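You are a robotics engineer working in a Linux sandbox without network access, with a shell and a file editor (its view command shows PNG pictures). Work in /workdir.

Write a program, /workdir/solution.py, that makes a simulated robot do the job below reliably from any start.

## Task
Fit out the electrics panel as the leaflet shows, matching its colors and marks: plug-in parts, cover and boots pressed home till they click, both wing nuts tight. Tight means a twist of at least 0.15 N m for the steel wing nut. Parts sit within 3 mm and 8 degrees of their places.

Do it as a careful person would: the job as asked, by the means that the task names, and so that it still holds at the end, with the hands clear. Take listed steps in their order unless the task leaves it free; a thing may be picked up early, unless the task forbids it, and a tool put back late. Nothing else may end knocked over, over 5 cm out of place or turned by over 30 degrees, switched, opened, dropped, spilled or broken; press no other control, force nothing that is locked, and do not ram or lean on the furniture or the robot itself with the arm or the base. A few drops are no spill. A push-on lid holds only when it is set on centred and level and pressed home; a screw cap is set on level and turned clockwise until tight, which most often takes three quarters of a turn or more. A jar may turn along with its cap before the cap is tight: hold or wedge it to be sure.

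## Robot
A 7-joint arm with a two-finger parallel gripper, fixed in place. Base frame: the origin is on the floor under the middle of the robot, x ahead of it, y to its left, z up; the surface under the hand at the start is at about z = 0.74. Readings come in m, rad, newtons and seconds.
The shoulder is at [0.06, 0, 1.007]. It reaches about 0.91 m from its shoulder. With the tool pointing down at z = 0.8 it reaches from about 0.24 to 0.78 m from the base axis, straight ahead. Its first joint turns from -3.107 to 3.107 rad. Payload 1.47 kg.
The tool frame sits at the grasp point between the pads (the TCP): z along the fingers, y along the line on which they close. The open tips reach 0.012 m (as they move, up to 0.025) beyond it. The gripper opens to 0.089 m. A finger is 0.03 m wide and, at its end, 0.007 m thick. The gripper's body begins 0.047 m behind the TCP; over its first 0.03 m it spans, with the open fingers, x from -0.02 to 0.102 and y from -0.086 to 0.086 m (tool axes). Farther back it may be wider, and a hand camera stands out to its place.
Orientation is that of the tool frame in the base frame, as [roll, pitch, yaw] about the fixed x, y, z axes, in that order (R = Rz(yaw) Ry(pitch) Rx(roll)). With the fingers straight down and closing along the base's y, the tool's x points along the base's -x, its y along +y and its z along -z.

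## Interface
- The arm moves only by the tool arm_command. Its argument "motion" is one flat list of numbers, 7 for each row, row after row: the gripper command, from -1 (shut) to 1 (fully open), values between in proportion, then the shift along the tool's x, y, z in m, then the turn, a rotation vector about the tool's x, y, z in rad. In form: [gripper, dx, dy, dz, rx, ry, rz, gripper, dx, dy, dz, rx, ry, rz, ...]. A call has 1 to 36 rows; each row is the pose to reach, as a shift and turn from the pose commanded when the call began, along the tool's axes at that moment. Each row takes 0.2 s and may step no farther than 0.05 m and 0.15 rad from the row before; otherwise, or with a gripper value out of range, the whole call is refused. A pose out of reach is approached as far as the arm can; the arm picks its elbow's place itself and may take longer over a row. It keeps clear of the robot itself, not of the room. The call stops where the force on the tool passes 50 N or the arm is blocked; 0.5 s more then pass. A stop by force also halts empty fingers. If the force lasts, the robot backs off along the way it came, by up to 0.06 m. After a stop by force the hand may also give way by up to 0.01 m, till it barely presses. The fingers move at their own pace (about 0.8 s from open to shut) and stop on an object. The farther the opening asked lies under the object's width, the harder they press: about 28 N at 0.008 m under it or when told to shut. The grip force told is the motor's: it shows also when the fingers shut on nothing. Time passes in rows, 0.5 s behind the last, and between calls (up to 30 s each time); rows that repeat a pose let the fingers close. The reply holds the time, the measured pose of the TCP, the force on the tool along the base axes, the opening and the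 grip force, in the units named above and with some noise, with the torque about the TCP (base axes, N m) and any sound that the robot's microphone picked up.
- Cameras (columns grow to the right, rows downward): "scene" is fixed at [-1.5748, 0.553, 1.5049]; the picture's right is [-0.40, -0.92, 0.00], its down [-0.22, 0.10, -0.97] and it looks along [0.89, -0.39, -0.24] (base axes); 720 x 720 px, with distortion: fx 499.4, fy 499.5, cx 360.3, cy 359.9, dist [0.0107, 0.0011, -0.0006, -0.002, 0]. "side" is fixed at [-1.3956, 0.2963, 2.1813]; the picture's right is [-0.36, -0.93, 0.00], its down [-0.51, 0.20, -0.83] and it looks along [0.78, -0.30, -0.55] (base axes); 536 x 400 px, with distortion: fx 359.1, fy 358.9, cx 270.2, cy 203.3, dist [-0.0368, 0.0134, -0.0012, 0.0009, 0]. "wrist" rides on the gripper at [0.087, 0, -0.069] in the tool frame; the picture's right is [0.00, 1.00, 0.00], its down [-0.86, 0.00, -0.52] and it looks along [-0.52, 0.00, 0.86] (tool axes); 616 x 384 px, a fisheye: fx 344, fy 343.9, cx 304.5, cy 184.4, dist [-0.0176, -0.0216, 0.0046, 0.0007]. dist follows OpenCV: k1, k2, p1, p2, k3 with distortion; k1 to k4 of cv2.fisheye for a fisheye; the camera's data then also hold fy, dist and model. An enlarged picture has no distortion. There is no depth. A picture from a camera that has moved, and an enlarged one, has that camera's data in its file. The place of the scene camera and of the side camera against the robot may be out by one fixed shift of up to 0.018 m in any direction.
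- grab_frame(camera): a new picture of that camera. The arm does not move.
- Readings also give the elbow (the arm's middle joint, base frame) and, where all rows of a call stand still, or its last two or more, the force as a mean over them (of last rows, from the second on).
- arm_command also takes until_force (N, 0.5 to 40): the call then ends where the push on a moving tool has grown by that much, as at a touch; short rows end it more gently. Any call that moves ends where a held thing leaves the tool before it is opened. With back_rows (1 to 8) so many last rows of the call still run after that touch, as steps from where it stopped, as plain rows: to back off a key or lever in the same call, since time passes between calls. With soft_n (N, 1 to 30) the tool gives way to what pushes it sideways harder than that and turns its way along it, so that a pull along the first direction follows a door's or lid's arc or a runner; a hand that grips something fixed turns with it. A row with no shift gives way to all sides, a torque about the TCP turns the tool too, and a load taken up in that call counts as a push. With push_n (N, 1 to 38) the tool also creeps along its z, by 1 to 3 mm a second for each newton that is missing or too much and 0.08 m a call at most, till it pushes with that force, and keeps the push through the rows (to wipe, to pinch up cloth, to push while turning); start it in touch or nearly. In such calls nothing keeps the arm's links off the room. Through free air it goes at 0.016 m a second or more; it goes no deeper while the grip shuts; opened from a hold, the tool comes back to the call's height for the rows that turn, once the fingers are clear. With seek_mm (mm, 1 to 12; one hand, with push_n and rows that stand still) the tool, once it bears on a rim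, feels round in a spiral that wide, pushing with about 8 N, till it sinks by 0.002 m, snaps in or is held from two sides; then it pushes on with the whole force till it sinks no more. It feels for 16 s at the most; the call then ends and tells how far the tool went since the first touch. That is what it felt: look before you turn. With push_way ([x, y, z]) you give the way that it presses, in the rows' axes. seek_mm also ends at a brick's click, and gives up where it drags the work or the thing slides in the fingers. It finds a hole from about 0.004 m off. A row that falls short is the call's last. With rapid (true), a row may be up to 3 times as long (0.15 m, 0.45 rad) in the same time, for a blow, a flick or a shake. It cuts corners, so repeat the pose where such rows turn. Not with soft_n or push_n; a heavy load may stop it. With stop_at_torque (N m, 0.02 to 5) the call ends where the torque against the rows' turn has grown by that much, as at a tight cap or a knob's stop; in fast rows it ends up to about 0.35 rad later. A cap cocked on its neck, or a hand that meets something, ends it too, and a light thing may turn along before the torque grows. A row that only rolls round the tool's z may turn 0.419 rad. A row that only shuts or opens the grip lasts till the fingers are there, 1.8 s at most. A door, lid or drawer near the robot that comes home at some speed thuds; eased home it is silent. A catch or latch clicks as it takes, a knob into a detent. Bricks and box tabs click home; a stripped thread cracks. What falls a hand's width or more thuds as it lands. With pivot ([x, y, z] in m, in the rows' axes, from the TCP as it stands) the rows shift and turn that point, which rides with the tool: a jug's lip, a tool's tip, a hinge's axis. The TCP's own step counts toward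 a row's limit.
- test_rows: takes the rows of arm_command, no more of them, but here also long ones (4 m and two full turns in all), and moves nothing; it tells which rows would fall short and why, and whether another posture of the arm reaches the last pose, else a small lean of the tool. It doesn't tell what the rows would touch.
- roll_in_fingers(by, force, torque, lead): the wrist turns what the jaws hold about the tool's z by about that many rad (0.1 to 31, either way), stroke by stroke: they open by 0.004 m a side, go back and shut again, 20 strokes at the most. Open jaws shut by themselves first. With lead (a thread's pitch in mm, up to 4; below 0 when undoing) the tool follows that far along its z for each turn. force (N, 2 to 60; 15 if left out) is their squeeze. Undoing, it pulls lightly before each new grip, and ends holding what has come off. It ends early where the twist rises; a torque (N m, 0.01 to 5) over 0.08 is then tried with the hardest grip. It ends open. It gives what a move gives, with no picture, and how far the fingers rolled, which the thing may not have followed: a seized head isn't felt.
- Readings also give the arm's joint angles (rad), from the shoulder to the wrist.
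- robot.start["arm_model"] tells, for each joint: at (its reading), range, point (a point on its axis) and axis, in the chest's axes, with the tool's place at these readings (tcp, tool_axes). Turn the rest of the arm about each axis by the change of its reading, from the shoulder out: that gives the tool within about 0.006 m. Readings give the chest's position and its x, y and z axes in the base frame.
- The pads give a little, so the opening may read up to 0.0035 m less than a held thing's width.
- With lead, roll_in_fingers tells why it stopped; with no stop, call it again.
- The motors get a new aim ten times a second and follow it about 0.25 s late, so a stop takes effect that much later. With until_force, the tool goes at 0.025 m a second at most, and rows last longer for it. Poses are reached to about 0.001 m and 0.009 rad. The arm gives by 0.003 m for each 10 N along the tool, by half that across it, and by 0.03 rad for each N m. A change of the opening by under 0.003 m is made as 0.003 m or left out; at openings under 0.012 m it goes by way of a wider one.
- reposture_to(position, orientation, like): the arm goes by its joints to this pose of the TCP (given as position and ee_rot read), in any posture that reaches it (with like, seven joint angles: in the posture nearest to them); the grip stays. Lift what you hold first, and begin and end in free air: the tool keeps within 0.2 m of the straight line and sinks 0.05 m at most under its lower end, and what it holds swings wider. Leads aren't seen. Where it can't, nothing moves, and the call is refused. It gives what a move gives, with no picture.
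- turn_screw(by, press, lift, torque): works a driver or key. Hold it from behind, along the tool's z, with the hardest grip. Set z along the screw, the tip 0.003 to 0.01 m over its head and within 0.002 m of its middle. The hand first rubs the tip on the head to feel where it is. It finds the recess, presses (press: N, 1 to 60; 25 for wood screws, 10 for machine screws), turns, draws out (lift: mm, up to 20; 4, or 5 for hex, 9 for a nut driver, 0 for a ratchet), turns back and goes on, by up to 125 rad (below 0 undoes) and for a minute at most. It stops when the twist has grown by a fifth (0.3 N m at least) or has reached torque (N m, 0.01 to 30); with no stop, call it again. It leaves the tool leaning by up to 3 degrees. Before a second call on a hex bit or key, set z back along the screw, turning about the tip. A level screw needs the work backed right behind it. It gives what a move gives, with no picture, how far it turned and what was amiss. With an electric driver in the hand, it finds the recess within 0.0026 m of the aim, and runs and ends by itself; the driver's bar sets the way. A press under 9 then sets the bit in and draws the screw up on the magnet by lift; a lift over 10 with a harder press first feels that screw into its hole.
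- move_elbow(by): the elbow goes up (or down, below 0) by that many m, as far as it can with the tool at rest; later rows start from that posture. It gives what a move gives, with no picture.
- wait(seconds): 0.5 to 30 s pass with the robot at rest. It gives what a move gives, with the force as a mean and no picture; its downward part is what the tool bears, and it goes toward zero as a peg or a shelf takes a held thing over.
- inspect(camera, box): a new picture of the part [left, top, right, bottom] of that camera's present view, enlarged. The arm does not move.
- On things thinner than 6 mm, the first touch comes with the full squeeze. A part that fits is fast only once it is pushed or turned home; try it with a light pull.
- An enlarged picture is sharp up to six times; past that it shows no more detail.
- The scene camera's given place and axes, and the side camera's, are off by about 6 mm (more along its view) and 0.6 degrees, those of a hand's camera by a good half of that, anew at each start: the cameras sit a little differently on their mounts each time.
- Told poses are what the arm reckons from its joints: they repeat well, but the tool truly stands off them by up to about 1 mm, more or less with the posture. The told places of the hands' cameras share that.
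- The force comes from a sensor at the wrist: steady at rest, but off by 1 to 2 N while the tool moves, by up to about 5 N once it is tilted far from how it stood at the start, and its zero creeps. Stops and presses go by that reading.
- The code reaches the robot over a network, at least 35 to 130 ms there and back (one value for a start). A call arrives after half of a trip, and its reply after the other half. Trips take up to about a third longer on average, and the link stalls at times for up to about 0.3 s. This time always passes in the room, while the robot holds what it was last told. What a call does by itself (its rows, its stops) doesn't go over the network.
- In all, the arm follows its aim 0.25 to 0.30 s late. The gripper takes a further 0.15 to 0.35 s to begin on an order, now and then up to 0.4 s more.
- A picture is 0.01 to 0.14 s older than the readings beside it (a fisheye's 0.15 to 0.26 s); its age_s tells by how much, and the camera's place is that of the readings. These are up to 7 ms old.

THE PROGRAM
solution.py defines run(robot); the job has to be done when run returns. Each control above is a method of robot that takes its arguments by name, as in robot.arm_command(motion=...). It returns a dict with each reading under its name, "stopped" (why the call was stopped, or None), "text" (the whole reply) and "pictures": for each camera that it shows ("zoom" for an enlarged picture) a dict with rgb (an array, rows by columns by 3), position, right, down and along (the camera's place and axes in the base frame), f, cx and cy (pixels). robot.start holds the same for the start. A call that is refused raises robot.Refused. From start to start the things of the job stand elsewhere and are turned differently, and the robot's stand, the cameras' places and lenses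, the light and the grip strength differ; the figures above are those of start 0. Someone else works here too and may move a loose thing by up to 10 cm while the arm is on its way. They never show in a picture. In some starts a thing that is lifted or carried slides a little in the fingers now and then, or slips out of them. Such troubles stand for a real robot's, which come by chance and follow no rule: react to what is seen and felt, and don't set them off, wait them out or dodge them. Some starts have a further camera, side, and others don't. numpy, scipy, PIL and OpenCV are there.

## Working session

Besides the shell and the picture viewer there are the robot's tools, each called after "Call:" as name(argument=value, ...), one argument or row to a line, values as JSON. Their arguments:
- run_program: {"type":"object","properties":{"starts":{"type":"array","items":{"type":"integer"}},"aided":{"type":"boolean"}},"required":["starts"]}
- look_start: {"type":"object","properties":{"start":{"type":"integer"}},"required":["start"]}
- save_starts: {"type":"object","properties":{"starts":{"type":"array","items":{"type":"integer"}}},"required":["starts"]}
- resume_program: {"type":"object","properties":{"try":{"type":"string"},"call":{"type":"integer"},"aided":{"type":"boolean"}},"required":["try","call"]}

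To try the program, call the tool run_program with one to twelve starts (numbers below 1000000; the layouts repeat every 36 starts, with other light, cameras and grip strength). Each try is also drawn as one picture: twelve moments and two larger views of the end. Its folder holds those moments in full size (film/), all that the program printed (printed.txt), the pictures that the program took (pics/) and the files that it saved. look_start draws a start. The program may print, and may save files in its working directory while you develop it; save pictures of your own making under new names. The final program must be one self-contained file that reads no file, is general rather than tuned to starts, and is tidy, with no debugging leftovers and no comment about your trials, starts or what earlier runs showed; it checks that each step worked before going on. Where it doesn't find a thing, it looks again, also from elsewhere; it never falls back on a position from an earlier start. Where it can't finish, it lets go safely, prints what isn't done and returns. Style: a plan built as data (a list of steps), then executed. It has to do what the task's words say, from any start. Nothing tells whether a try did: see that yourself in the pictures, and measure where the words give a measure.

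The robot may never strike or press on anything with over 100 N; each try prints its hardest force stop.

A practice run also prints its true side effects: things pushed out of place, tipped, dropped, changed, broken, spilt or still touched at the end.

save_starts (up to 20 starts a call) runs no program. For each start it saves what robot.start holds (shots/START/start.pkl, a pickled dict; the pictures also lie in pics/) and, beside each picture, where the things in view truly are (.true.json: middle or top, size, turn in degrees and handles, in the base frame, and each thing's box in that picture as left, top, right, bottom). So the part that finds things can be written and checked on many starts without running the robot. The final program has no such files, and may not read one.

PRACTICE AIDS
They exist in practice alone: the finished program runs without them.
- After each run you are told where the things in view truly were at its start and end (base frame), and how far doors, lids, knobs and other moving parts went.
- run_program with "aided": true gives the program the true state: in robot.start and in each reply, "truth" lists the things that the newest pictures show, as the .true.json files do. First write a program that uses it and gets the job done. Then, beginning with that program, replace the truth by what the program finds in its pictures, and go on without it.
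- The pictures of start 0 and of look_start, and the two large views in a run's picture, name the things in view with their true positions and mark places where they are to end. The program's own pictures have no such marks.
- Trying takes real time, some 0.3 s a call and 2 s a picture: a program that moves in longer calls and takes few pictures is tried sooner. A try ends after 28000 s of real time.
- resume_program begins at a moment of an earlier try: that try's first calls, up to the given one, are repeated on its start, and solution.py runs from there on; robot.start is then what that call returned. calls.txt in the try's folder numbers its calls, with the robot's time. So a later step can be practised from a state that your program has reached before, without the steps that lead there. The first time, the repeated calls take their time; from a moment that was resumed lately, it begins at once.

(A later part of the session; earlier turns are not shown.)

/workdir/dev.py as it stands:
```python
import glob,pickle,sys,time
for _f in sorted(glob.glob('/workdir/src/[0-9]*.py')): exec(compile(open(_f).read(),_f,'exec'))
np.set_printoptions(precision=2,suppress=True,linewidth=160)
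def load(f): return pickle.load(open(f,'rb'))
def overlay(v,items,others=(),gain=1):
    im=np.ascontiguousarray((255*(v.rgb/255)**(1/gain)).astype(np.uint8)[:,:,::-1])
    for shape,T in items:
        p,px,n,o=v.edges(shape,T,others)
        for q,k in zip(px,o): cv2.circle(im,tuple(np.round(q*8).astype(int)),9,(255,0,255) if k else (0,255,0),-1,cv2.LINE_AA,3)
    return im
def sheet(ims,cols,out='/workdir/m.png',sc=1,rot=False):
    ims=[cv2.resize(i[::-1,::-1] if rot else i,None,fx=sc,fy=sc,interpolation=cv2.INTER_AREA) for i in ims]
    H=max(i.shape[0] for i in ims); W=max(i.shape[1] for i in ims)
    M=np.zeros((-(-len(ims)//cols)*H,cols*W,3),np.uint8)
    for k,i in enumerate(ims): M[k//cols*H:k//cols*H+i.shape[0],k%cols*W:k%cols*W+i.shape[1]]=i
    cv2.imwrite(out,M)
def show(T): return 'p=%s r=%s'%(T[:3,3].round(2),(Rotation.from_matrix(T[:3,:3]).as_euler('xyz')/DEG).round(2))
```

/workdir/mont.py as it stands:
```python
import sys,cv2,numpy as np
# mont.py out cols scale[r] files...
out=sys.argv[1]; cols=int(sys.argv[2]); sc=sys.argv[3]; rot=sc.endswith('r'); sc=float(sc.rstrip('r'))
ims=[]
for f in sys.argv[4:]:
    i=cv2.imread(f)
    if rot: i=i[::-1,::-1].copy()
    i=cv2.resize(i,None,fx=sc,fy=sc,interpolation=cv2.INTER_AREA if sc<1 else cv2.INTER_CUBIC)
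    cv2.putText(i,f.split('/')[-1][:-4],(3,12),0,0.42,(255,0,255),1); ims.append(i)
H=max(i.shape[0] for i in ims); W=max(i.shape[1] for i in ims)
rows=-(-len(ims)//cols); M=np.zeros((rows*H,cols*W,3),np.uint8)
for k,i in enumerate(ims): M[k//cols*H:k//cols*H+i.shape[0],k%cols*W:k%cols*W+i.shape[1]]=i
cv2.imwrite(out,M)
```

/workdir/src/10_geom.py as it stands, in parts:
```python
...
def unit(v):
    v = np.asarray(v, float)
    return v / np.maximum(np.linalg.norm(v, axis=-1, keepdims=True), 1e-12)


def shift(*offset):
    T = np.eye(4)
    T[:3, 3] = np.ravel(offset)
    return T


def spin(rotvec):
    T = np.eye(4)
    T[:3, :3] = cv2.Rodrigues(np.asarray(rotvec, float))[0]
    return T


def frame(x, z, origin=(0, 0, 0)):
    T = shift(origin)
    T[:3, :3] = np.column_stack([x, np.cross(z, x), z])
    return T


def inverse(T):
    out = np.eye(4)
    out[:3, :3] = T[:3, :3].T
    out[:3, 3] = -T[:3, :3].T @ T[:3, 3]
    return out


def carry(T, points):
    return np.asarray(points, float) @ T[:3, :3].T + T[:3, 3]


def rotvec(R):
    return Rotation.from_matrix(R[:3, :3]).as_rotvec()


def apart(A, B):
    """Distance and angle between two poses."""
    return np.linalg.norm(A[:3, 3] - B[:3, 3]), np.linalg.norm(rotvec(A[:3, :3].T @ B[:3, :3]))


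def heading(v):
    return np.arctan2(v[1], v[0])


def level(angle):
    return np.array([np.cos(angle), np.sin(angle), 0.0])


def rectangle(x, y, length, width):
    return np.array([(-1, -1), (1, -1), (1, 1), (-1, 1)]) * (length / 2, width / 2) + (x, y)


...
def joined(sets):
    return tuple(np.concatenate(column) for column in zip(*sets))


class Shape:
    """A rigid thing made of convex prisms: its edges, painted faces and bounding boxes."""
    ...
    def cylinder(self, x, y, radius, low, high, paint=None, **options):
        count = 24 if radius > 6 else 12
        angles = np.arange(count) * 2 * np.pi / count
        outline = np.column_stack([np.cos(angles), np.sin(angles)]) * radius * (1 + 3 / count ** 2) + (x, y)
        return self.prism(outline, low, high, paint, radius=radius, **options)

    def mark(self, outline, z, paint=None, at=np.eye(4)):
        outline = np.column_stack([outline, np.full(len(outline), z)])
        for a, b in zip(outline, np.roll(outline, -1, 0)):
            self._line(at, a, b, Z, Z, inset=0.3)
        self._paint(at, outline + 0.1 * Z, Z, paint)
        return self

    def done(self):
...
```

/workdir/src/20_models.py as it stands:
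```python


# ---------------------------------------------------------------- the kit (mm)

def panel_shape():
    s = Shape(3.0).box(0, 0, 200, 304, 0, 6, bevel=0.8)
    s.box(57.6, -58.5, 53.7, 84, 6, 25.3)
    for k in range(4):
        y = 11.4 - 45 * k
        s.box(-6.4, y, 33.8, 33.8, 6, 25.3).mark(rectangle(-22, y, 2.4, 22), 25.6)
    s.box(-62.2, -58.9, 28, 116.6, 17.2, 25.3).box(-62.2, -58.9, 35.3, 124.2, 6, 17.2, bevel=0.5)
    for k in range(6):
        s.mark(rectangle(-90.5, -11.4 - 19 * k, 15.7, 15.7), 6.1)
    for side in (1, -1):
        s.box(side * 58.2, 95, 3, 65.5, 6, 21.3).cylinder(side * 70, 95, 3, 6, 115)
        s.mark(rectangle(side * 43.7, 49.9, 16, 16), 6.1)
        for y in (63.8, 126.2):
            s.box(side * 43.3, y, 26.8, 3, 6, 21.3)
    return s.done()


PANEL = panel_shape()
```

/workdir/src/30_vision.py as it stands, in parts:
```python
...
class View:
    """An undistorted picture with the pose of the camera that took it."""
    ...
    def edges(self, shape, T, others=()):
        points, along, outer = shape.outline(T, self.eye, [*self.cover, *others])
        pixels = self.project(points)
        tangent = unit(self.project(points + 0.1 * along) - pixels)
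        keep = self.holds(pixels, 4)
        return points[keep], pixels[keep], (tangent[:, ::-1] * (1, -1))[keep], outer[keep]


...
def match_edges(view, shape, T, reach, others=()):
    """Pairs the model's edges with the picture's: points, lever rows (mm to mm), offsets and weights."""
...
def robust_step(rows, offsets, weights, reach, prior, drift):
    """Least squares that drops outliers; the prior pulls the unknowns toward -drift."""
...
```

View /workdir/m.png

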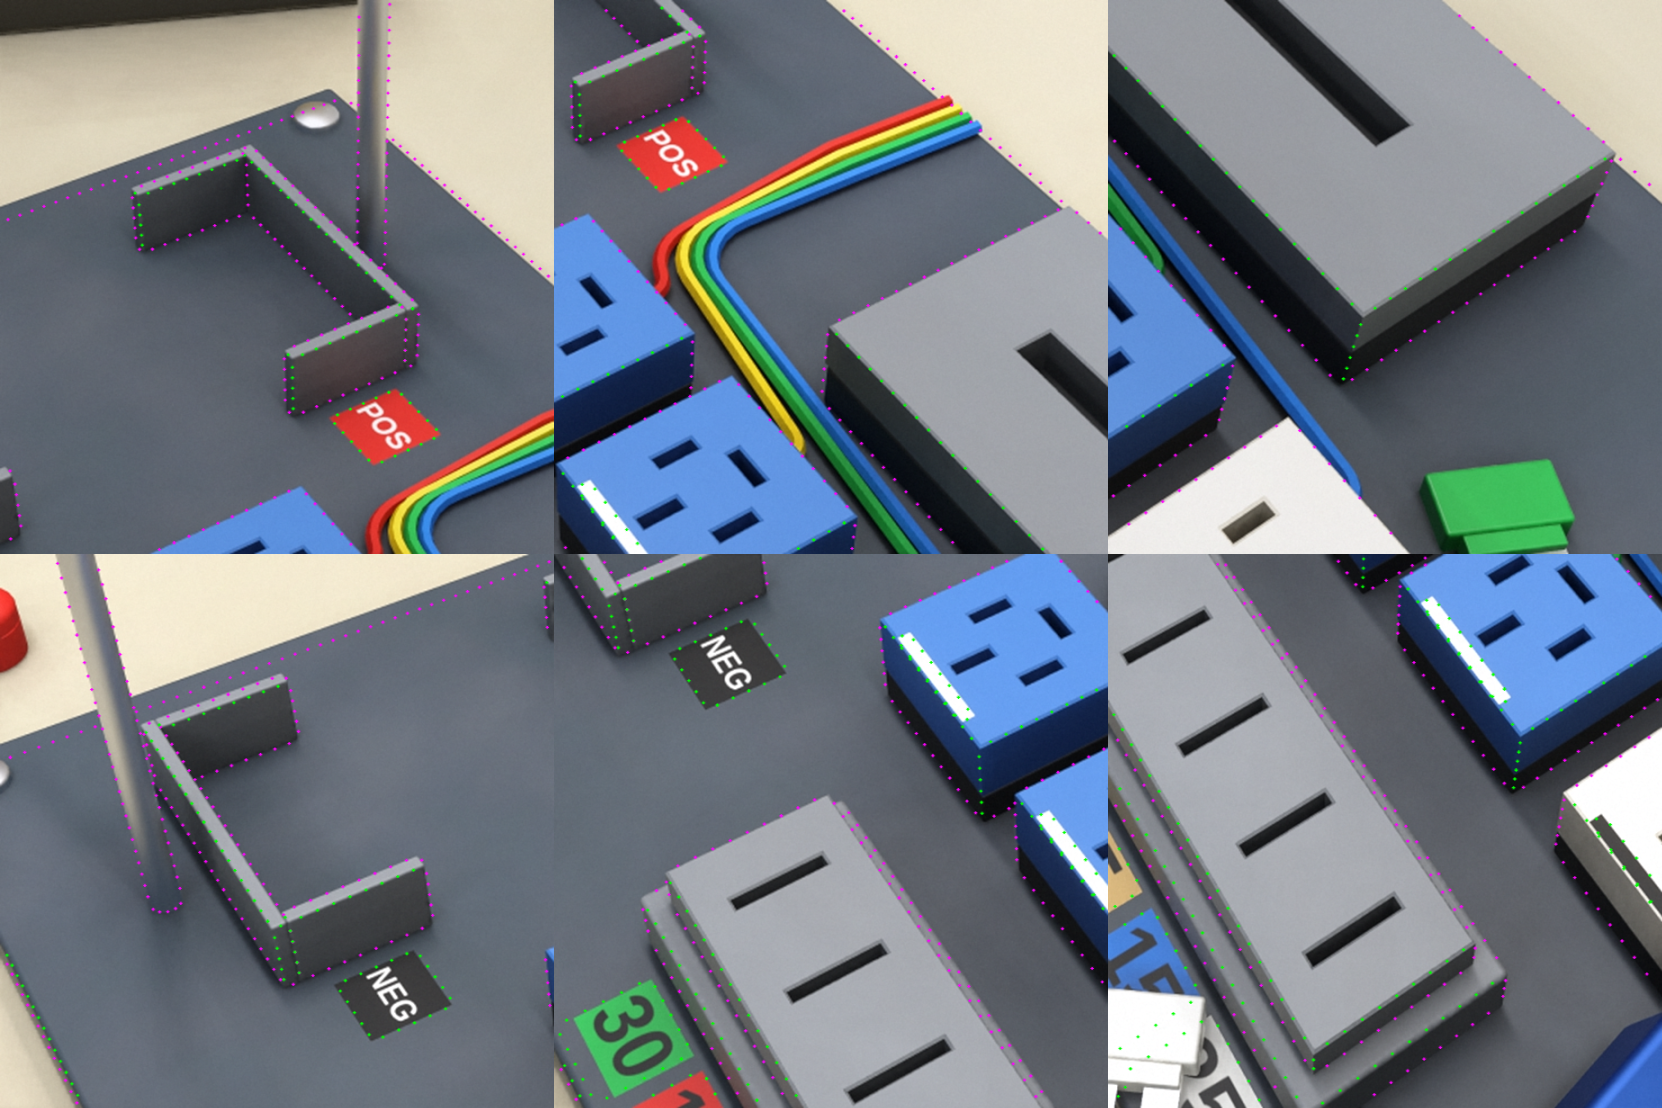

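```bash
cd /workdir; cat >> dev.py <<'E'
def refine_dims(build,D,free,groups,reaches=(3,2,1,0.6,0.4,0.3,0.3),slack=(1,1,1,.5,.5,.5),others=()):
    """groups: list of [views,T]; returns dims"""
    D=dict(D); nd=len(free); ng=len(groups)
    drift=np.zeros(nd+6*ng)
    prior=np.diag(np.r_[[1/2.**2]*nd,np.tile(1/(np.array(slack)*[1,1,1,DEG,DEG,DEG])**2,ng)])
    for reach in reaches:
        S=build(**D); Sp=[build(**{**D,k:D[k]+1e-4}) for k in free]; B=[]
        for g,(views,T) in enumerate(groups):
            mid=carry(T,S.middle)
            for v in views:
                p,r,o,w=match_edges(v,S,T,reach,others)
                if not len(p): continue
                J=np.zeros((len(p),nd+6*ng))
                for k,s in enumerate(Sp):
                    q=v.edges(s,T,others)[0]
                    if len(q)==len(p): J[:,k]=((q-p)*r).sum(1)/1e-4
                J[:,nd+6*g:nd+6*g+6]=np.hstack([r,np.cross(p-mid,r)]); B.append((J,o,w))
        J,o,w=joined(B); st=robust_step(J,o,w,reach,prior,drift); drift+=st
        for k,n in enumerate(free): D[n]+=st[k]
        for g in range(ng):
            s=st[nd+6*g:nd+6*g+6]; T=groups[g][1]; mid=carry(T,S.middle); groups[g][1]=shift(mid+s[:3])@spin(s[3:])@shift(-mid)@T
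    print({k:round(float(D[k]),2) for k in free},'rms %.3f'%np.sqrt(np.average(np.minimum((o-J@st)**2,.09),weights=w)))
    return D
E
cat > t2.py <<'E'
exec(open('/workdir/dev.py').read())
mount,T=load('cal1.pkl')
V={(k,j):View(load(f'runs/008_start1/p{k}{j}.pkl'),mount) for k in range(6) for j in range(6)}
D=dict(px=0,py=0,pl=196,pw=308,ix=57.6,iy=-58.5,il=53.7,iw=84,iz=25.3,sx=-6.4,sy=11.4,sw=33.8,sz=25.3,stx=-22,stl=2.4,stw=22,fx=-62.2,fy=-58.9,fl=28,fw=116.6,fz=25.3,gl=35.3,gw=124.2,gz=17.2,
 lx=-90.5,ls=15.7,tl=119.4,tw=65.5,tz=21.3,tt=3,te=29.9,rx=70,ry=95,rr=3,qx=43.7,qy=49.9,qs=16,hl=15.5,hw=2,hp=19,jl=7.5,jw=2,ja=8.4,jb=8,jc=8.4,jd=0,ka=8.4,kb=1.8,kc=-8,ml=7,mw=41,mx=57.6,my=-58.5)
def build(**d):
    globals().update(d)
    s = Shape(2.0).box(px, py, pl, pw, 0, 6, bevel=0.8)
    s.box(ix,iy,il,iw, 6, iz).mark(rectangle(mx,my,ml,mw),iz+.01)
    for k in range(4):
        y = sy - 45 * k
        s.box(sx, y, sw, sw, 6, sz).mark(rectangle(stx, y, stl, stw), sz+.3)
        for a,b,l,w in ([(jb,0,jw,jl),(jd,ja,jl,jw),(jd,-ja,jl,jw),(-jc,0,jl,jw)] if k<3 else [(kb,ka,jl,jw),(kb,-ka,jl,jw),(kc,0,jw,jl)]): s.mark(rectangle(sx+a,y+b,l,w),sz-.3+.31)
    s.box(fx,fy,fl,fw, gz, fz).box(fx,fy,gl,gw, 6, gz, bevel=0.5)
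    for k in range(6):
        s.mark(rectangle(lx, fy+47.5 - 19 * k, ls, ls), 6.1).mark(rectangle(fx,fy+(2.5-k)*hp,hl,hw),fz+.01)
    for side in (1, -1):
        s.box(side * (tl-tt)/2, 95, tt, tw, 6, tz).cylinder(side * rx, ry, rr, 6, 100)
        s.mark(rectangle(side * qx, qy, qs, qs), 6.1)
        for y in (95-(tw-tt)/2, 95+(tw-tt)/2):
            s.box(side * (tl/2-tt+te)/2, y, tl/2-tt-te, tt, 6, tz)
    return s.done()
G=[[[V[k,j] for j in range(6)],T] for k in range(6)]
D=refine_dims(build,D,['px','py','pl','pw','lx'],G,(6,4,2,1))
D=refine_dims(build,D,list(D),G,(1,.6,.4,.3,.3))
sheet([overlay(V[5,j],[(build(**D),G[5][1])]) for j in (3,1,2,0)],2,rot=True,sc=1)
E
python3 t2.py
```

```text
{'px': -0.72, 'py': 3.1, 'pl': 199.23, 'pw': 307.69, 'lx': -90.49} rms 0.180
{'px': -0.62, 'py': 3.12, 'pl': 199.9, 'pw': 308.18, 'ix': 58.12, 'iy': -58.98, 'il': 54.06, 'iw': 84.02, 'iz': 25.11, 'sx': -5.95, 'sy': 11.02, 'sw': 34.05, 'sz': 25.19, 'stx': -21.4, 'stl': 2.55, 'stw': 22.13, 'fx': -62.03, 'fy': -59.48, 'fl': 27.67, 'fw': 116.91, 'fz': 25.11, 'gl': 35.94, 'gw': 124.9, 'gz': 17.09, 'lx': -90.5, 'ls': 16.01, 'tl': 119.81, 'tw': 65.85, 'tz': 21.45, 'tt': 2.9, 'te': 30.09, 'rx': 69.97, 'ry': 95.03, 'rr': 2.96, 'qx': 43.95, 'qy': 50.01, 'qs': 15.98, 'hl': 15.49, 'hw': 2.08, 'hp': 18.98, 'jl': 7.46, 'jw': 2.27, 'ja': 8.4, 'jb': 8.0, 'jc': 8.38, 'jd': 0.01, 'ka': 8.37, 'kb': 1.99, 'kc': -8.02, 'ml': 7.48, 'mw': 41.45, 'mx': 58.11, 'my': -58.94} rms 0.099
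```

View /workdir/m.png

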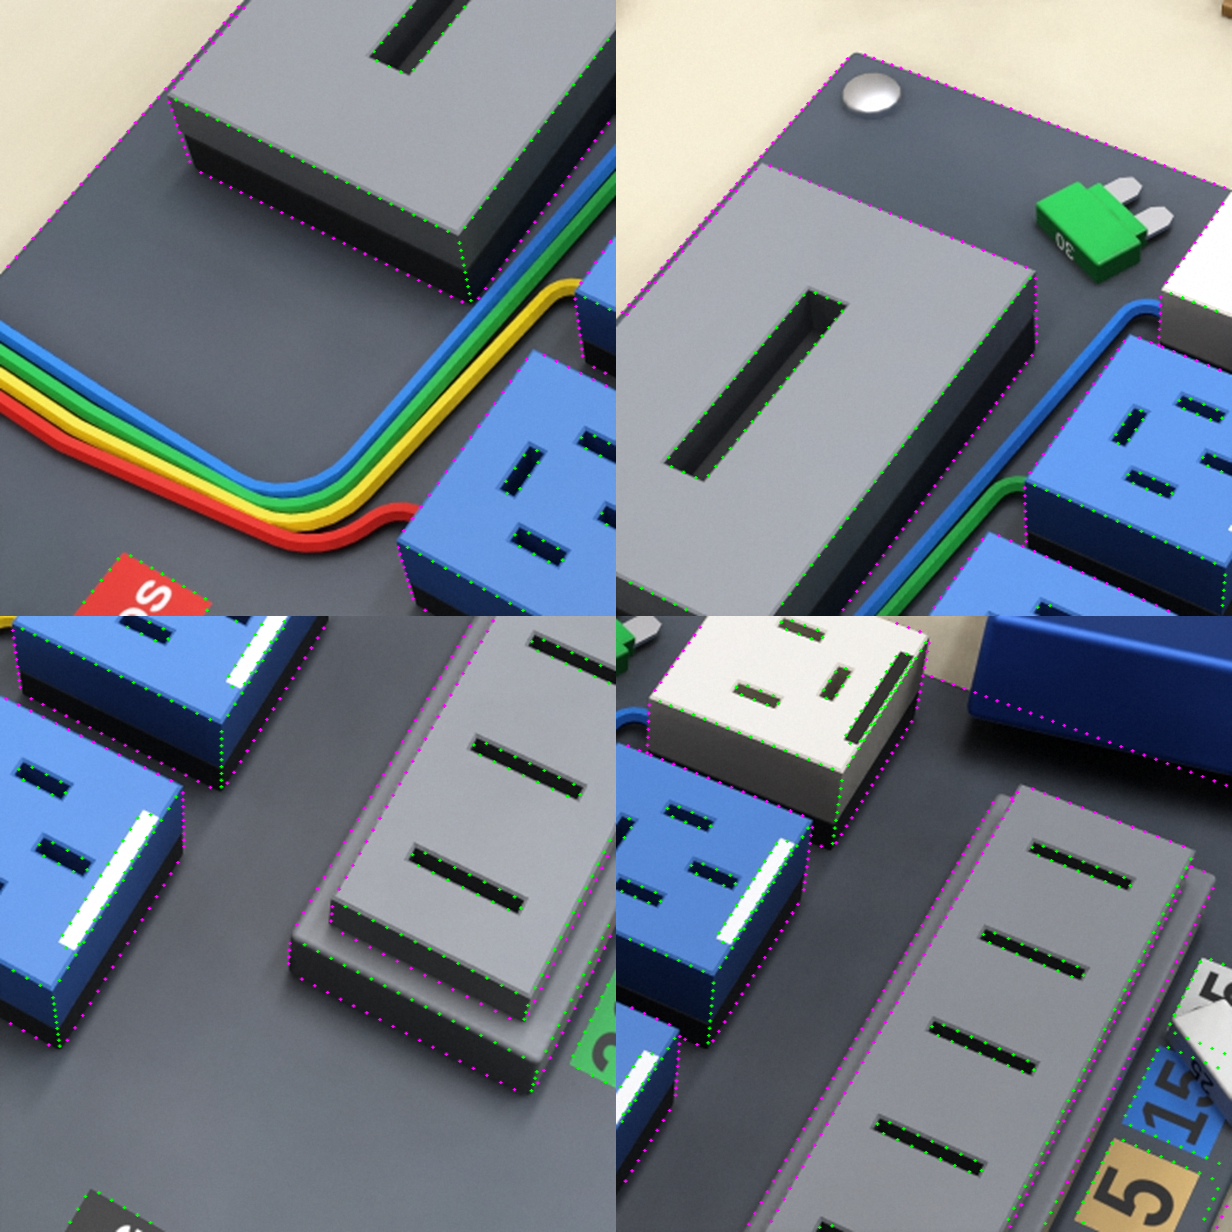

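```bash
cd /workdir
cat > src/40_arm.py <<'E'


# ---------------------------------------------------------------- the arm

LENS = shift(87, 0, -69) @ spin(-0.5428 * Y) @ spin(90 * DEG * Z)


def hand_pose(point, face, lean=0.0):
    """The tool at a point with its camera on the side `face`, leaning that way by `lean`."""
    return frame(level(face), -Z, point) @ spin(lean * Y)


class Chain:
    """The arm's kinematics."""

    def __init__(self, start):
        model = start['arm_model']
        axes, origin = np.array(start['chest axes']).T, np.array(start['chest position']) * 1000
        self.zero, self.limits = np.array(model['at']), np.array(model['range'])
        self.points = np.array(model['point']) * 1000 @ axes.T + origin
        self.axes = unit(model['axis']) @ axes.T
        self.tool = shift(axes @ np.array(model['tcp']) * 1000 + origin)
        self.tool[:3, :3] = Rotation.from_matrix(axes @ np.array(model['tool_axes']).T).as_matrix()

    def forward(self, q):
        T, points, axes = np.eye(4), [], []
        for point, axis, angle in zip(self.points, self.axes, q - self.zero):
            points.append(carry(T, point))
            axes.append(T[:3, :3] @ axis)
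            joint = spin(axis * angle)
            joint[:3, 3] = point - joint[:3, :3] @ point
            T = T @ joint
        return T @ self.tool, np.array(points), np.array(axes)

    def solve(self, goal):
        """Joint angles with the elbow up and every joint well inside its range, or None."""
        wrist = carry(goal, (0, 0, -250))
        q = np.array([heading(wrist - self.points[0]), 0.2, 0, 1.4, 0, 1.2, 0])
        low, high = self.limits[:, 0] + 0.12, self.limits[:, 1] - 0.12
        low[6], high[6] = -np.inf, np.inf
        pull = np.diag([1e-3, 1e-3, 1.0, 1e-3, 0.05, 1e-3, 1e-4]) * 2e-4
        for _ in range(40):
            T, points, axes = self.forward(q)
            error = np.r_[(goal[:3, 3] - T[:3, 3]) / 300, cv2.Rodrigues(goal[:3, :3] @ T[:3, :3].T)[0].ravel()]
            J = np.hstack([np.cross(axes, T[:3, 3] - points) / 300, axes]).T
            step = np.linalg.solve(J.T @ J + pull + 1e-3 * np.eye(7), J.T @ error - pull @ (q * [0, 0, 1, 0, 1, 0, 0]))
            q = np.clip(q + step / max(1.0, np.abs(step).max() / 0.5), low, high)
            if np.abs(step).max() < 0.01:
                break
        q[6] = (q[6] + np.pi) % (2 * np.pi) - np.pi
        return q if np.linalg.norm(error) < 0.012 and abs(q[6]) < self.limits[6, 1] - 0.2 else None


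class Arm:
    """Moves the tool to poses and takes pictures."""

    def __init__(self, robot):
        self.robot, self.chain = robot, Chain(robot.start)
        self.mount = np.eye(4)
        self.lens = robot.start['pictures']['wrist']
        self.read(robot.start)
        self.opening = self.gap

    def read(self, reply):
        self.reply = reply
        self.pose = shift(np.array(reply['position']) * 1000)
        self.pose[:3, :3] = Rotation.from_euler('xyz', reply['ee_rot']).as_matrix()
        self.gap, self.force = reply['finger_gap'] * 1000, np.array(reply['ft_force'])
        self.joints = np.array(reply['joint angles'])
        return reply

    def rows(self, poses):
        back, grip = inverse(self.pose), float(np.clip(self.opening / 44.4 - 1, -1, 1))
        return [float(v) for T in poses for v in (grip, *(back @ T)[:3, 3] / 1000, *rotvec(back @ T))]

    def send(self, poses, **options):
        for first in range(0, len(poses), 36):
            self.read(self.robot.arm_command(motion=self.rows(poses[first:first + 36]), **options))
            if self.reply['stopped']:
                break
        return self.reply

    def line(self, goal, step=20.0, turn=0.1, rest=1, start=None, **options):
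        return self.send(between(self.pose if start is None else start, goal, step, turn) + [goal] * rest, **options)

    def grip(self, opening):
        self.opening = opening
        return self.send([self.pose] * 3)

    def camera(self):
        return self.pose @ LENS @ self.mount

    def pixel(self, points):
        """Where points lie in the wrist camera's fisheye picture."""
        local = carry(inverse(self.camera()), points)
        angle = np.arctan2(np.linalg.norm(local[..., :2], axis=-1), local[..., 2])
        bent = angle * np.polyval([*self.lens['dist'][::-1], 1], angle ** 2)
        return unit(local[..., :2]) * bent[..., None] * self.lens['f'] + (self.lens['cx'], self.lens['cy'])

    def picture(self, points, margin=0.0):
        """An enlarged picture that holds these points."""
        points = np.atleast_2d(points)
        pixels = self.pixel(points)
        margin *= self.lens['f'] / np.linalg.norm(points.mean(0) - self.camera()[:3, 3])
        size = np.array(self.lens['rgb'].shape[1::-1])
        low = np.clip(pixels.min(0) - margin, 0, size - 20)
        high = np.clip(pixels.max(0) + margin, low + 20, size)
        return self.robot.inspect(camera='wrist', box=[float(v) for v in (*low, *high)])['pictures']['zoom']


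def between(A, B, step, turn):
    """Poses from A to B, without A."""
    distance, angle = apart(A, B)
    count = max(1, int(np.ceil(max(distance / step, angle / turn))))
    way, twist = B[:3, 3] - A[:3, 3], rotvec(inverse(A) @ B)
    return [shift(way * k / count) @ A @ spin(twist * k / count) for k in range(1, count + 1)]
E
cat > build.py <<'E'
import glob,sys
s=''.join(open(f).read() for f in sorted(glob.glob('/workdir/src/[0-9]*.py')))
for f in sys.argv[1:]: s+='\n\n'+open(f).read()
open('/workdir/solution.py','w').write(s); compile(s,'solution.py','exec')
E
cat > xa.py <<'E'
import pickle
np.set_printoptions(precision=2,suppress=True,linewidth=160)
def keep(P,name,a):
    pickle.dump(dict(P,tool=a.pose,gap=a.gap,q=a.joints),open(name+'.pkl','wb')); cv2.imwrite(name+'.png',np.asarray(P['rgb'])[:,:,::-1])
def go(a,T,high=None):
    q=a.chain.solve(T)
    if q is None: print('no ik'); return False
    q0=a.joints.copy(); A=a.pose; n=int(max(np.abs(q-q0).max()/0.08,apart(A,T)[0]/30))+2
    P=[]
    for k in range(1,n+1):
        M=a.chain.forward(q0+(q-q0)*k/n)[0]; M[:3,3]=A[:3,3]+(T[:3,3]-A[:3,3])*k/n; P.append(M)
    P[-1]=T; out=[]; last=A
    for M in P: out+=between(last,M,40,0.13); last=M
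    for k in range(0,len(out),18): a.send(out[k:k+18])
    a.line(T)
    return q
def look(a,Xp,d,face,tilt,off=0.1):
    for df in (0,.3,-.3,.6,-.6):
        T=hand_pose((0,0,0),face+df,0.5428-off-tilt); dirn=-level(face+df)*np.sin(tilt)-Z*np.cos(tilt)
        T[:3,3]=np.array(Xp)-dirn*d-carry(T,LENS[:3,3])
        if a.chain.solve(T) is not None: return go(a,T)
    print('no view')
E
cat > x1.py <<'E'
def run(robot):
    a=Arm(robot)
    robot.reposture_to(position=[0.42,-0.1,1.05],orientation=list(Rotation.from_matrix(hand_pose((0,0,0),0)[:3,:3]).as_euler('xyz')),like=list(a.chain.solve(hand_pose((420,-100,1050),0))))
    a.read(robot.wait(seconds=0.5)); print(a.reply['text'])
    S=robot.start['pictures']['scene']; print(S['position'],S['along'])
    C=np.array([470,-33,750.])
    for k,(f,t) in enumerate([(0,0),(1.57,0.1),(-1.57,0.1),(2.6,0.6),(-2.6,0.6),(-1.2,0.8)]):
        q=look(a,C,330,f,t); print(k,q,a.joints)
        keep(a.picture(C,150),f'P{k}',a)
        if k<2: keep(a.picture(C+[70,95,100],25),f'rod{k}',a)
        if k==3: keep(a.picture(C+[-70,95,100],25),f'rod{k}',a)
    for k,g in enumerate([88,60,40,28,19,5,0]):
        a.grip(g); a.grip(g); print(g,a.gap); keep(a.picture(carry(a.pose,[(15,g/2+10,25),(15,-g/2-10,25),(-15,0,-25)]),5),f'G{k}',a)
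    T=dict(relay=((398,-276,754),28),flasher=((380,-370,755),28),fuse=((481,-365,743),18),ign=((404,-201,755),55),cover=((625,-335,750),80),cradle=((490,-285,750),55),rack=((315,-300,750),100),
      nut=((309,287,746),22),boot=((396,163,747),15),bat=((563,208,790),80),rest=((506,335,755),105))
    for n,(Xp,w) in T.items():
        h=heading(Xp)
        for k,(f,t) in enumerate([(h,0.0),(h+2.4,0.75),(h-2.4,0.75),(h+(-1.2 if Xp[1]<0 else 1.2),0.85)]):
            q=look(a,Xp,330 if w>50 else 280,f,t)
            if q is not None and np.abs(q-a.joints).max()>0.3: print(n,k,q,a.joints)
            keep(a.picture(np.array(Xp,float),w),f'{n}{k}',a)
    for g in (88,20):
      a.grip(g)
      for k,f in enumerate([0,1.57]):
        Xp=np.array([300,-420,1000.]); h=heading(Xp-S['position']*1000)
        go(a,hand_pose(Xp,h+f))
        loc=np.array([S['right'],S['down'],S['along']])@(Xp+[0,0,130]-S['position']*1000); u=loc[:2]/loc[2]*S['f']+[S['cx'],S['cy']]
        keep(robot.inspect(camera='scene',box=[*(u-45),*(u+45)])['pictures']['zoom'],f'S{g}_{k}',a)
E
python3 build.py xa.py x1.py
```

```text
(no output)
```

Call:
run_program(
  starts=[1],
  aided=true,
)

```text
start 1: the program crashed; ended at 322 s after 165 calls; force stops 0; side effects: none; picture: runs/009_start1/film.png
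truly, at the start (base frame, m): battery pad middle [0.507, 0.358, 0.758], turned -92.0 degrees; small battery middle [0.563, 0.208, 0.786], turned -113.0 degrees; hold-down bar middle [0.504, 0.292, 0.758], turned -92.0 degrees; steel wing nut middle [0.309, 0.287, 0.746], turned 128.0 degrees; red terminal boot middle [0.396, 0.163, 0.747], turned 134.0 degrees; steel wing nut middle [0.299, 0.011, 0.746], turned 117.0 degrees; black terminal boot middle [0.33, 0.398, 0.747], turned -21.0 degrees; beige fuse middle [0.634, -0.175, 0.743], turned 16.0 degrees; red fuse middle [0.481, -0.365, 0.743], turned 152.0 degrees; blue fuse middle [0.423, -0.449, 0.743], turned -61.0 degrees; yellow fuse middle [0.29, -0.052, 0.743], turned 4.0 degrees; white fuse middle [0.374, -0.133, 0.749], turned -142.0 degrees; green fuse middle [0.504, -0.165, 0.749], turned -115.0 degrees; relay middle [0.398, -0.276, 0.754], turned 54.0 degrees; relay middle [0.573, -0.24, 0.754], turned -140.0 degrees; relay middle [0.371, -0.514, 0.754], turned 125.0 degrees
truly, at the end (base frame, m): battery pad middle [0.507, 0.358, 0.758], turned -92.0 degrees; small battery middle [0.563, 0.208, 0.786], turned -113.0 degrees; hold-down bar middle [0.504, 0.292, 0.758], turned -92.0 degrees; steel wing nut middle [0.309, 0.287, 0.746], turned 128.0 degrees; red terminal boot middle [0.396, 0.163, 0.747], turned 134.0 degrees; steel wing nut middle [0.299, 0.011, 0.746], turned 117.0 degrees; black terminal boot middle [0.33, 0.398, 0.747], turned -21.0 degrees; red fuse middle [0.481, -0.365, 0.743], turned 152.0 degrees; blue fuse middle [0.423, -0.449, 0.743], turned -61.0 degrees; yellow fuse middle [0.29, -0.052, 0.743], turned 4.0 degrees; white fuse middle [0.374, -0.133, 0.749], turned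 -142.0 degrees; green fuse middle [0.504, -0.165, 0.749], turned -115.0 degrees; relay middle [0.398, -0.276, 0.754], turned 54.0 degrees; relay middle [0.573, -0.24, 0.754], turned -140.0 degrees; relay middle [0.371, -0.514, 0.754], turned 125.0 degrees; flasher middle [0.38, -0.37, 0.755], turned -50.0 degrees
an force: [0.0, -0.16, -0.01]
torque: [0.02, 0.01, 0.0]
finger_gap: 0.0888
finger_force: 0.1
joint angles: [-0.283, -0.363, 0.012, 2.164, 0.003, 1.335, -0.269]
elbow: [0.008, 0.016, 1.2999]
chest position: [0.0001, -0.0, 1.007]
chest axes: [[1.0, 0.0, 0.0], [0.0, 1.0, 0.0], [0.0, 0.0, 1.0]]
[-0.47  1.86  1.85] [ 0.16 -0.92 -0.36]
0 [-0.1  -0.71 -0.01  2.77  0.07  0.64 -0.15] [-0.18 -0.7   0.07  2.77  0.15  0.65 -0.21]
1 [-0.32 -0.12  0.01  2.14  0.34  1.26 -2.01] [ 0.16 -0.14 -0.45  2.14  0.28  1.24 -1.96]
2 [ 0.15 -0.18  0.01  2.2  -0.36  1.2   1.88] [ 0.08 -0.17  0.07  2.19 -0.35  1.2   1.86]
3 [ 0.15 -0.58 -0.05  2.6  -0.15  1.   -2.42] [ 0.71 -0.67 -0.53  2.57 -0.49  1.1  -2.13]
4 [-0.34 -0.52  0.03  2.55  0.16  1.01  2.21] [-0.46 -0.52  0.14  2.54  0.23  1.03  2.16]
5 [-0.43  0.26 -0.02  1.75  0.25  1.39  0.68] [-0.42  0.27 -0.02  1.75  0.25  1.4   0.68]
88 88.8
60 59.9
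40 40.0
28 28.0
19 18.8
5 3.9
0 0.0
relay 1 [-0.42 -0.4  -0.01  2.64 -0.37  0.74 -1.97] [-0.09 -0.42 -0.34  2.62 -0.54  0.8  -1.85]
rack 0 [-0.9  -0.79 -0.01  2.81  0.09  0.68 -0.2 ] [-1.38 -0.86  0.44  2.78  0.63  0.81 -0.6 ]
rack 1 [-0.42 -0.71 -0.04  2.75 -0.35  0.98 -1.91] [-1.28 -0.96  0.74  2.74  0.44  1.01 -2.57]
rack 2 [-1.34 -0.56  0.01  2.63  0.36  1.01  1.65] [-2.57 -1.06  0.92  2.54  1.04  1.62  1.06]
rack 3 [-1.25  0.29 -0.01  1.75  0.26  1.43  0.62] [-2.16  0.51  1.09  1.76 -0.13  1.41  0.93]
Traceback (most recent call last):
  File "solution.py", line 545, in run
    q=look(a,Xp,330 if w>50 else 280,f,t)
  File "solution.py", line 523, in look
    if a.chain.solve(T) is not None: return go(a,T)
                                            ~~^^^^^
  File "solution.py", line 516, in go
    for k in range(0,len(out),18): a.send(out[k:k+18])
                                   ~~~~~~^^^^^^^^^^^^^
  File "solution.py", line 462, in send
    self.read(self.robot.arm_command(motion=self.rows(poses[first:first + 36]), **options))
              ~~~~~~~~~~~~~~~~~~~~~~^^^^^^^^^^^^^^^^^^^^^^^^^^^^^^^^^^^^^^^^^^^^^^^^^^^^^^
Refused: row 1 steps farther than a row can; nothing moved
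```

```bash
cd /workdir/runs/009_start1; cat printed.txt | cut -c1-200; python3 ../../mont.py ../../m.png 4 0.7 S*.png G3.png G6.png rod1.png rod3.png
```

```text
t: 5.3
position: [0.4199, -0.0997, 1.0505]
ee_rot: [3.14, -0.003, -0.005]
ft_force: [0.0, -0.1, 0.1]
mean force: [0.0, -0.16, -0.01]
torque: [0.02, 0.01, 0.0]
finger_gap: 0.0888
finger_force: 0.1
joint angles: [-0.283, -0.363, 0.012, 2.164, 0.003, 1.335, -0.269]
elbow: [0.008, 0.016, 1.2999]
chest position: [0.0001, -0.0, 1.007]
chest axes: [[1.0, 0.0, 0.0], [0.0, 1.0, 0.0], [0.0, 0.0, 1.0]]
[-0.47  1.86  1.85] [ 0.16 -0.92 -0.36]
0 [-0.1  -0.71 -0.01  2.77  0.07  0.64 -0.15] [-0.18 -0.7   0.07  2.77  0.15  0.65 -0.21]
1 [-0.32 -0.12  0.01  2.14  0.34  1.26 -2.01] [ 0.16 -0.14 -0.45  2.14  0.28  1.24 -1.96]
2 [ 0.15 -0.18  0.01  2.2  -0.36  1.2   1.88] [ 0.08 -0.17  0.07  2.19 -0.35  1.2   1.86]
3 [ 0.15 -0.58 -0.05  2.6  -0.15  1.   -2.42] [ 0.71 -0.67 -0.53  2.57 -0.49  1.1  -2.13]
4 [-0.34 -0.52  0.03  2.55  0.16  1.01  2.21] [-0.46 -0.52  0.14  2.54  0.23  1.03  2.16]
5 [-0.43  0.26 -0.02  1.75  0.25  1.39  0.68] [-0.42  0.27 -0.02  1.75  0.25  1.4   0.68]
88 88.8
60 59.9
40 40.0
28 28.0
19 18.8
5 3.9
0 0.0
relay 1 [-0.42 -0.4  -0.01  2.64 -0.37  0.74 -1.97] [-0.09 -0.42 -0.34  2.62 -0.54  0.8  -1.85]
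rack 0 [-0.9  -0.79 -0.01  2.81  0.09  0.68 -0.2 ] [-1.38 -0.86  0.44  2.78  0.63  0.81 -0.6 ]
rack 1 [-0.42 -0.71 -0.04  2.75 -0.35  0.98 -1.91] [-1.28 -0.96  0.74  2.74  0.44  1.01 -2.57]
rack 2 [-1.34 -0.56  0.01  2.63  0.36  1.01  1.65] [-2.57 -1.06  0.92  2.54  1.04  1.62  1.06]
rack 3 [-1.25  0.29 -0.01  1.75  0.26  1.43  0.62] [-2.16  0.51  1.09  1.76 -0.13  1.41  0.93]
Traceback (most recent call last):
  File "solution.py", line 545, in run
    q=look(a,Xp,330 if w>50 else 280,f,t)
  File "solution.py", line 523, in look
    if a.chain.solve(T) is not None: return go(a,T)
                                            ~~^^^^^
  File "solution.py", line 516, in go
    for k in range(0,len(out),18): a.send(out[k:k+18])
                                   ~~~~~~^^^^^^^^^^^^^
  File "solution.py", line 462, in send
    self.read(self.robot.arm_command(motion=self.rows(poses[first:first + 36]), **options))
              ~~~~~~~~~~~~~~~~~~~~~~^^^^^^^^^^^^^^^^^^^^^^^^^^^^^^^^^^^^^^^^^^^^^^^^^^^^^^
Refused: row 1 steps farther than a row can; nothing moved[ WARN:0@0.007] global loadsave.cpp:275 findDecoder imread_('S*.png'): can't open/read file: check file path/integrity
Traceback (most recent call last):
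  File "/workdir/runs/009_start1/../../mont.py", line 8, in <module>
    i=cv2.resize(i,None,fx=sc,fy=sc,interpolation=cv2.INTER_AREA if sc<1 else cv2.INTER_CUBIC)
cv2.error: OpenCV(4.12.0) /io/opencv/modules/imgproc/src/resize.cpp:4208: error: (-215:Assertion failed) !ssize.empty() in function 'resize'
```

View /workdir/m.png

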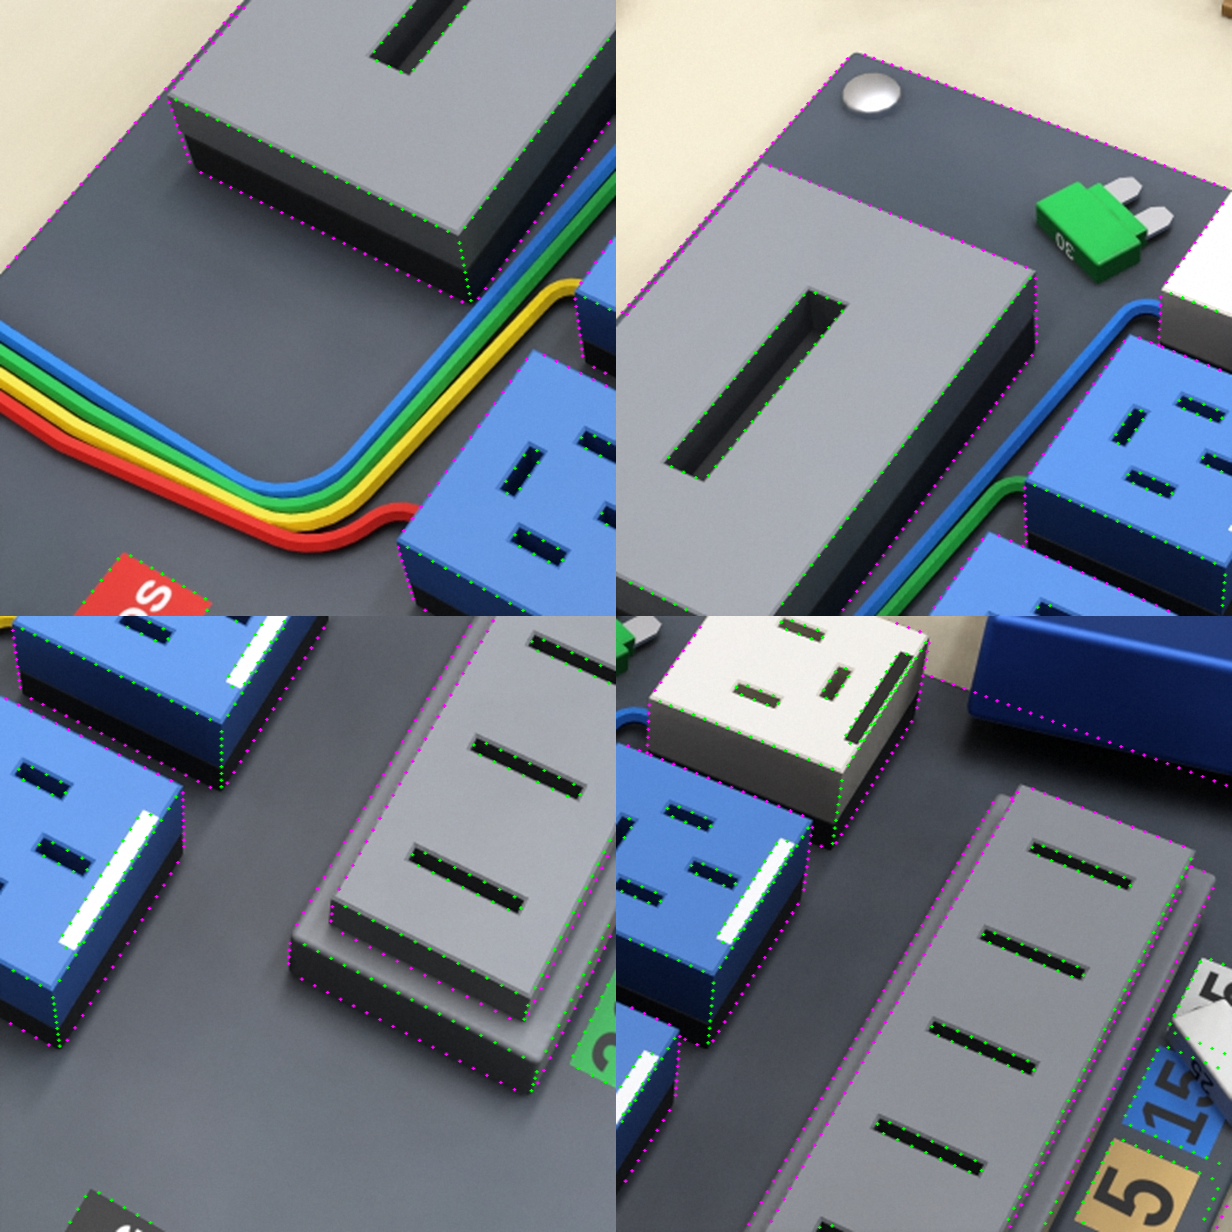

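```bash
cd /workdir
python3 - <<'E'
s=open('/workdir/xa.py').read()
i=s.index("    q0=a.joints.copy()"); j=s.index("def look(")
s=s[:i]+"""    t0=a.reply['t']; dq=np.abs(q-a.joints).max()
    a.read(a.robot.reposture_to(position=list(T[:3,3]/1000),orientation=list(Rotation.from_matrix(T[:3,:3]).as_euler('xyz')),like=list(q)))
    if VERB: print('rep dq %.2f dt %.1f err'%(dq,a.reply['t']-t0),np.array(apart(T,a.pose))*[1,57],a.joints-q)
    a.line(T,rest=0)
    return q
VERB=True
"""+s[j:]
open('/workdir/xa.py','w').write(s)
s=open('/workdir/x1.py').read()
i=s.index("    robot.reposture_to"); j=s.index("    T=dict(relay")
s=s[:i]+"    S=robot.start['pictures']['scene']\n"+s[j:]
s=s.replace("relay=((398,-276,754),28),flasher=((380,-370,755),28),fuse=((481,-365,743),18),ign=((404,-201,755),55),cover=((625,-335,750),80),cradle=((490,-285,750),55),rack=((315,-300,750),100),","")
s=s.replace("if q is not None and np.abs(q-a.joints).max()>0.3: print(n,k,q,a.joints)","")
open('/workdir/x1.py','w').write(s)
E
python3 build.py xa.py x1.py
```

```text
(no output)
```

Call:
run_program(
  starts=[1],
  aided=true,
)

```text
start 1: the program ran to its end; ended at 95 s after 62 calls; force stops 0; side effects: none; picture: runs/010_start1/film.png
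truly, at the start (base frame, m): battery pad middle [0.507, 0.358, 0.758], turned -92.0 degrees; small battery middle [0.563, 0.208, 0.786], turned -113.0 degrees; hold-down bar middle [0.504, 0.292, 0.758], turned -92.0 degrees; steel wing nut middle [0.309, 0.287, 0.746], turned 128.0 degrees; red terminal boot middle [0.396, 0.163, 0.747], turned 134.0 degrees; steel wing nut middle [0.299, 0.011, 0.746], turned 117.0 degrees; black terminal boot middle [0.33, 0.398, 0.747], turned -21.0 degrees; beige fuse middle [0.634, -0.175, 0.743], turned 16.0 degrees; red fuse middle [0.481, -0.365, 0.743], turned 152.0 degrees; blue fuse middle [0.423, -0.449, 0.743], turned -61.0 degrees; yellow fuse middle [0.29, -0.052, 0.743], turned 4.0 degrees; white fuse middle [0.374, -0.133, 0.749], turned -142.0 degrees; green fuse middle [0.504, -0.165, 0.749], turned -115.0 degrees; relay middle [0.398, -0.276, 0.754], turned 54.0 degrees; relay middle [0.573, -0.24, 0.754], turned -140.0 degrees; relay middle [0.371, -0.514, 0.754], turned 125.0 degrees
truly, at the end (base frame, m): battery pad middle [0.507, 0.358, 0.758], turned -92.0 degrees; small battery middle [0.563, 0.208, 0.786], turned -113.0 degrees; hold-down bar middle [0.504, 0.292, 0.758], turned -92.0 degrees; steel wing nut middle [0.309, 0.287, 0.746], turned 128.0 degrees; red terminal boot middle [0.396, 0.163, 0.747], turned 134.0 degrees; steel wing nut middle [0.299, 0.011, 0.746], turned 117.0 degrees; black terminal boot middle [0.33, 0.398, 0.747], turned -21.0 degrees; red fuse middle [0.481, -0.365, 0.743], turned 152.0 degrees; blue fuse middle [0.423, -0.449, 0.743], turned -61.0 degrees; yellow fuse middle [0.29, -0.052, 0.743], turned 4.0 degrees; white fuse middle [0.374, -0.133, 0.749], turned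 -142.0 degrees; green fuse middle [0.504, -0.165, 0.749], turned -115.0 degrees; relay middle [0.398, -0.276, 0.754], turned 54.0 degrees; relay middle [0.573, -0.24, 0.754], turned -140.0 degrees; relay middle [0.371, -0.514, 0.754], turned 125.0 degrees; flasher middle [0.38, -0.37, 0.755], turned -50.0 degrees
rep dq 2.51 dt 3.7 err [1.05 0.29] [-0.   -0.    0.01 -0.    0.01  0.   -0.01]
rep dq 1.91 dt 3.2 err [0.28 0.12] [ 0.   -0.   -0.01 -0.   -0.   -0.    0.  ]
rep dq 3.64 dt 5.3 err [0.15 0.16] [-0.02  0.    0.02 -0.    0.01  0.   -0.01]
rep dq 2.56 dt 3.9 err [0.47 0.32] [-0.07  0.    0.07 -0.01 -0.01  0.01  0.  ]
rep dq 1.00 dt 2.2 err [0.73 0.24] [-0.01 -0.    0.01  0.    0.01 -0.   -0.01]
rep dq 1.85 dt 3.1 err [0.32 0.23] [ 0.01  0.   -0.01 -0.   -0.01  0.    0.01]
rep dq 3.61 dt 5.1 err [0.37 0.23] [-0.03  0.    0.03 -0.    0.02  0.01 -0.01]
rep dq 2.51 dt 3.9 err [0.47 0.11] [-0.05  0.    0.05  0.   -0.01  0.    0.01]
rep dq 0.70 dt 1.8 err [0.49 0.29] [-0.    0.    0.    0.   -0.    0.    0.01]
rep dq 1.97 dt 3.3 err [0.56 0.2 ] [ 0.02  0.   -0.02 -0.    0.   -0.   -0.  ]
rep dq 3.90 dt 5.4 err [0.42 0.37] [-0.03  0.    0.02  0.    0.01 -0.   -0.01]
rep dq 2.86 dt 4.2 err [0.39 0.15] [-0.01 -0.01  0.03  0.01 -0.02 -0.    0.01]
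rep dq 1.60 dt 2.9 err [0.35 0.3 ] [-0.02 -0.    0.02  0.    0.   -0.    0.  ]
rep dq 1.96 dt 3.2 err [0.3 0.1] [-0.06  0.    0.06  0.    0.   -0.   -0.  ]
rep dq 3.86 dt 5.3 err [0.39 0.23] [-0.03 -0.    0.03  0.    0.01 -0.   -0.01]
rep dq 2.85 dt 4.2 err [0.42 0.2 ] [-0.01 -0.    0.04  0.   -0.03  0.    0.01]
rep dq 2.00 dt 3.1 err [0.86 0.27] [ 0.09 -0.   -0.1   0.    0.01 -0.   -0.01]
rep dq 1.57 dt 2.8 err [0.36 0.26] [ 0.17 -0.   -0.17  0.    0.   -0.   -0.  ]
rep dq 1.57 dt 2.6 err [0.24 0.09] [ 0.15 -0.   -0.15  0.    0.   -0.   -0.  ]
rep dq 1.56 dt 2.8 err [0.22 0.24] [ 0.22 -0.   -0.23  0.    0.01 -0.   -0.01]
```

```bash
cd /workdir/runs/010_start1; python3 ../../mont.py ../../m.png 4 0.7 S*.png ../009_start1/{G3,G6,rod1,rod3}.png
```

```text
(no output)
```

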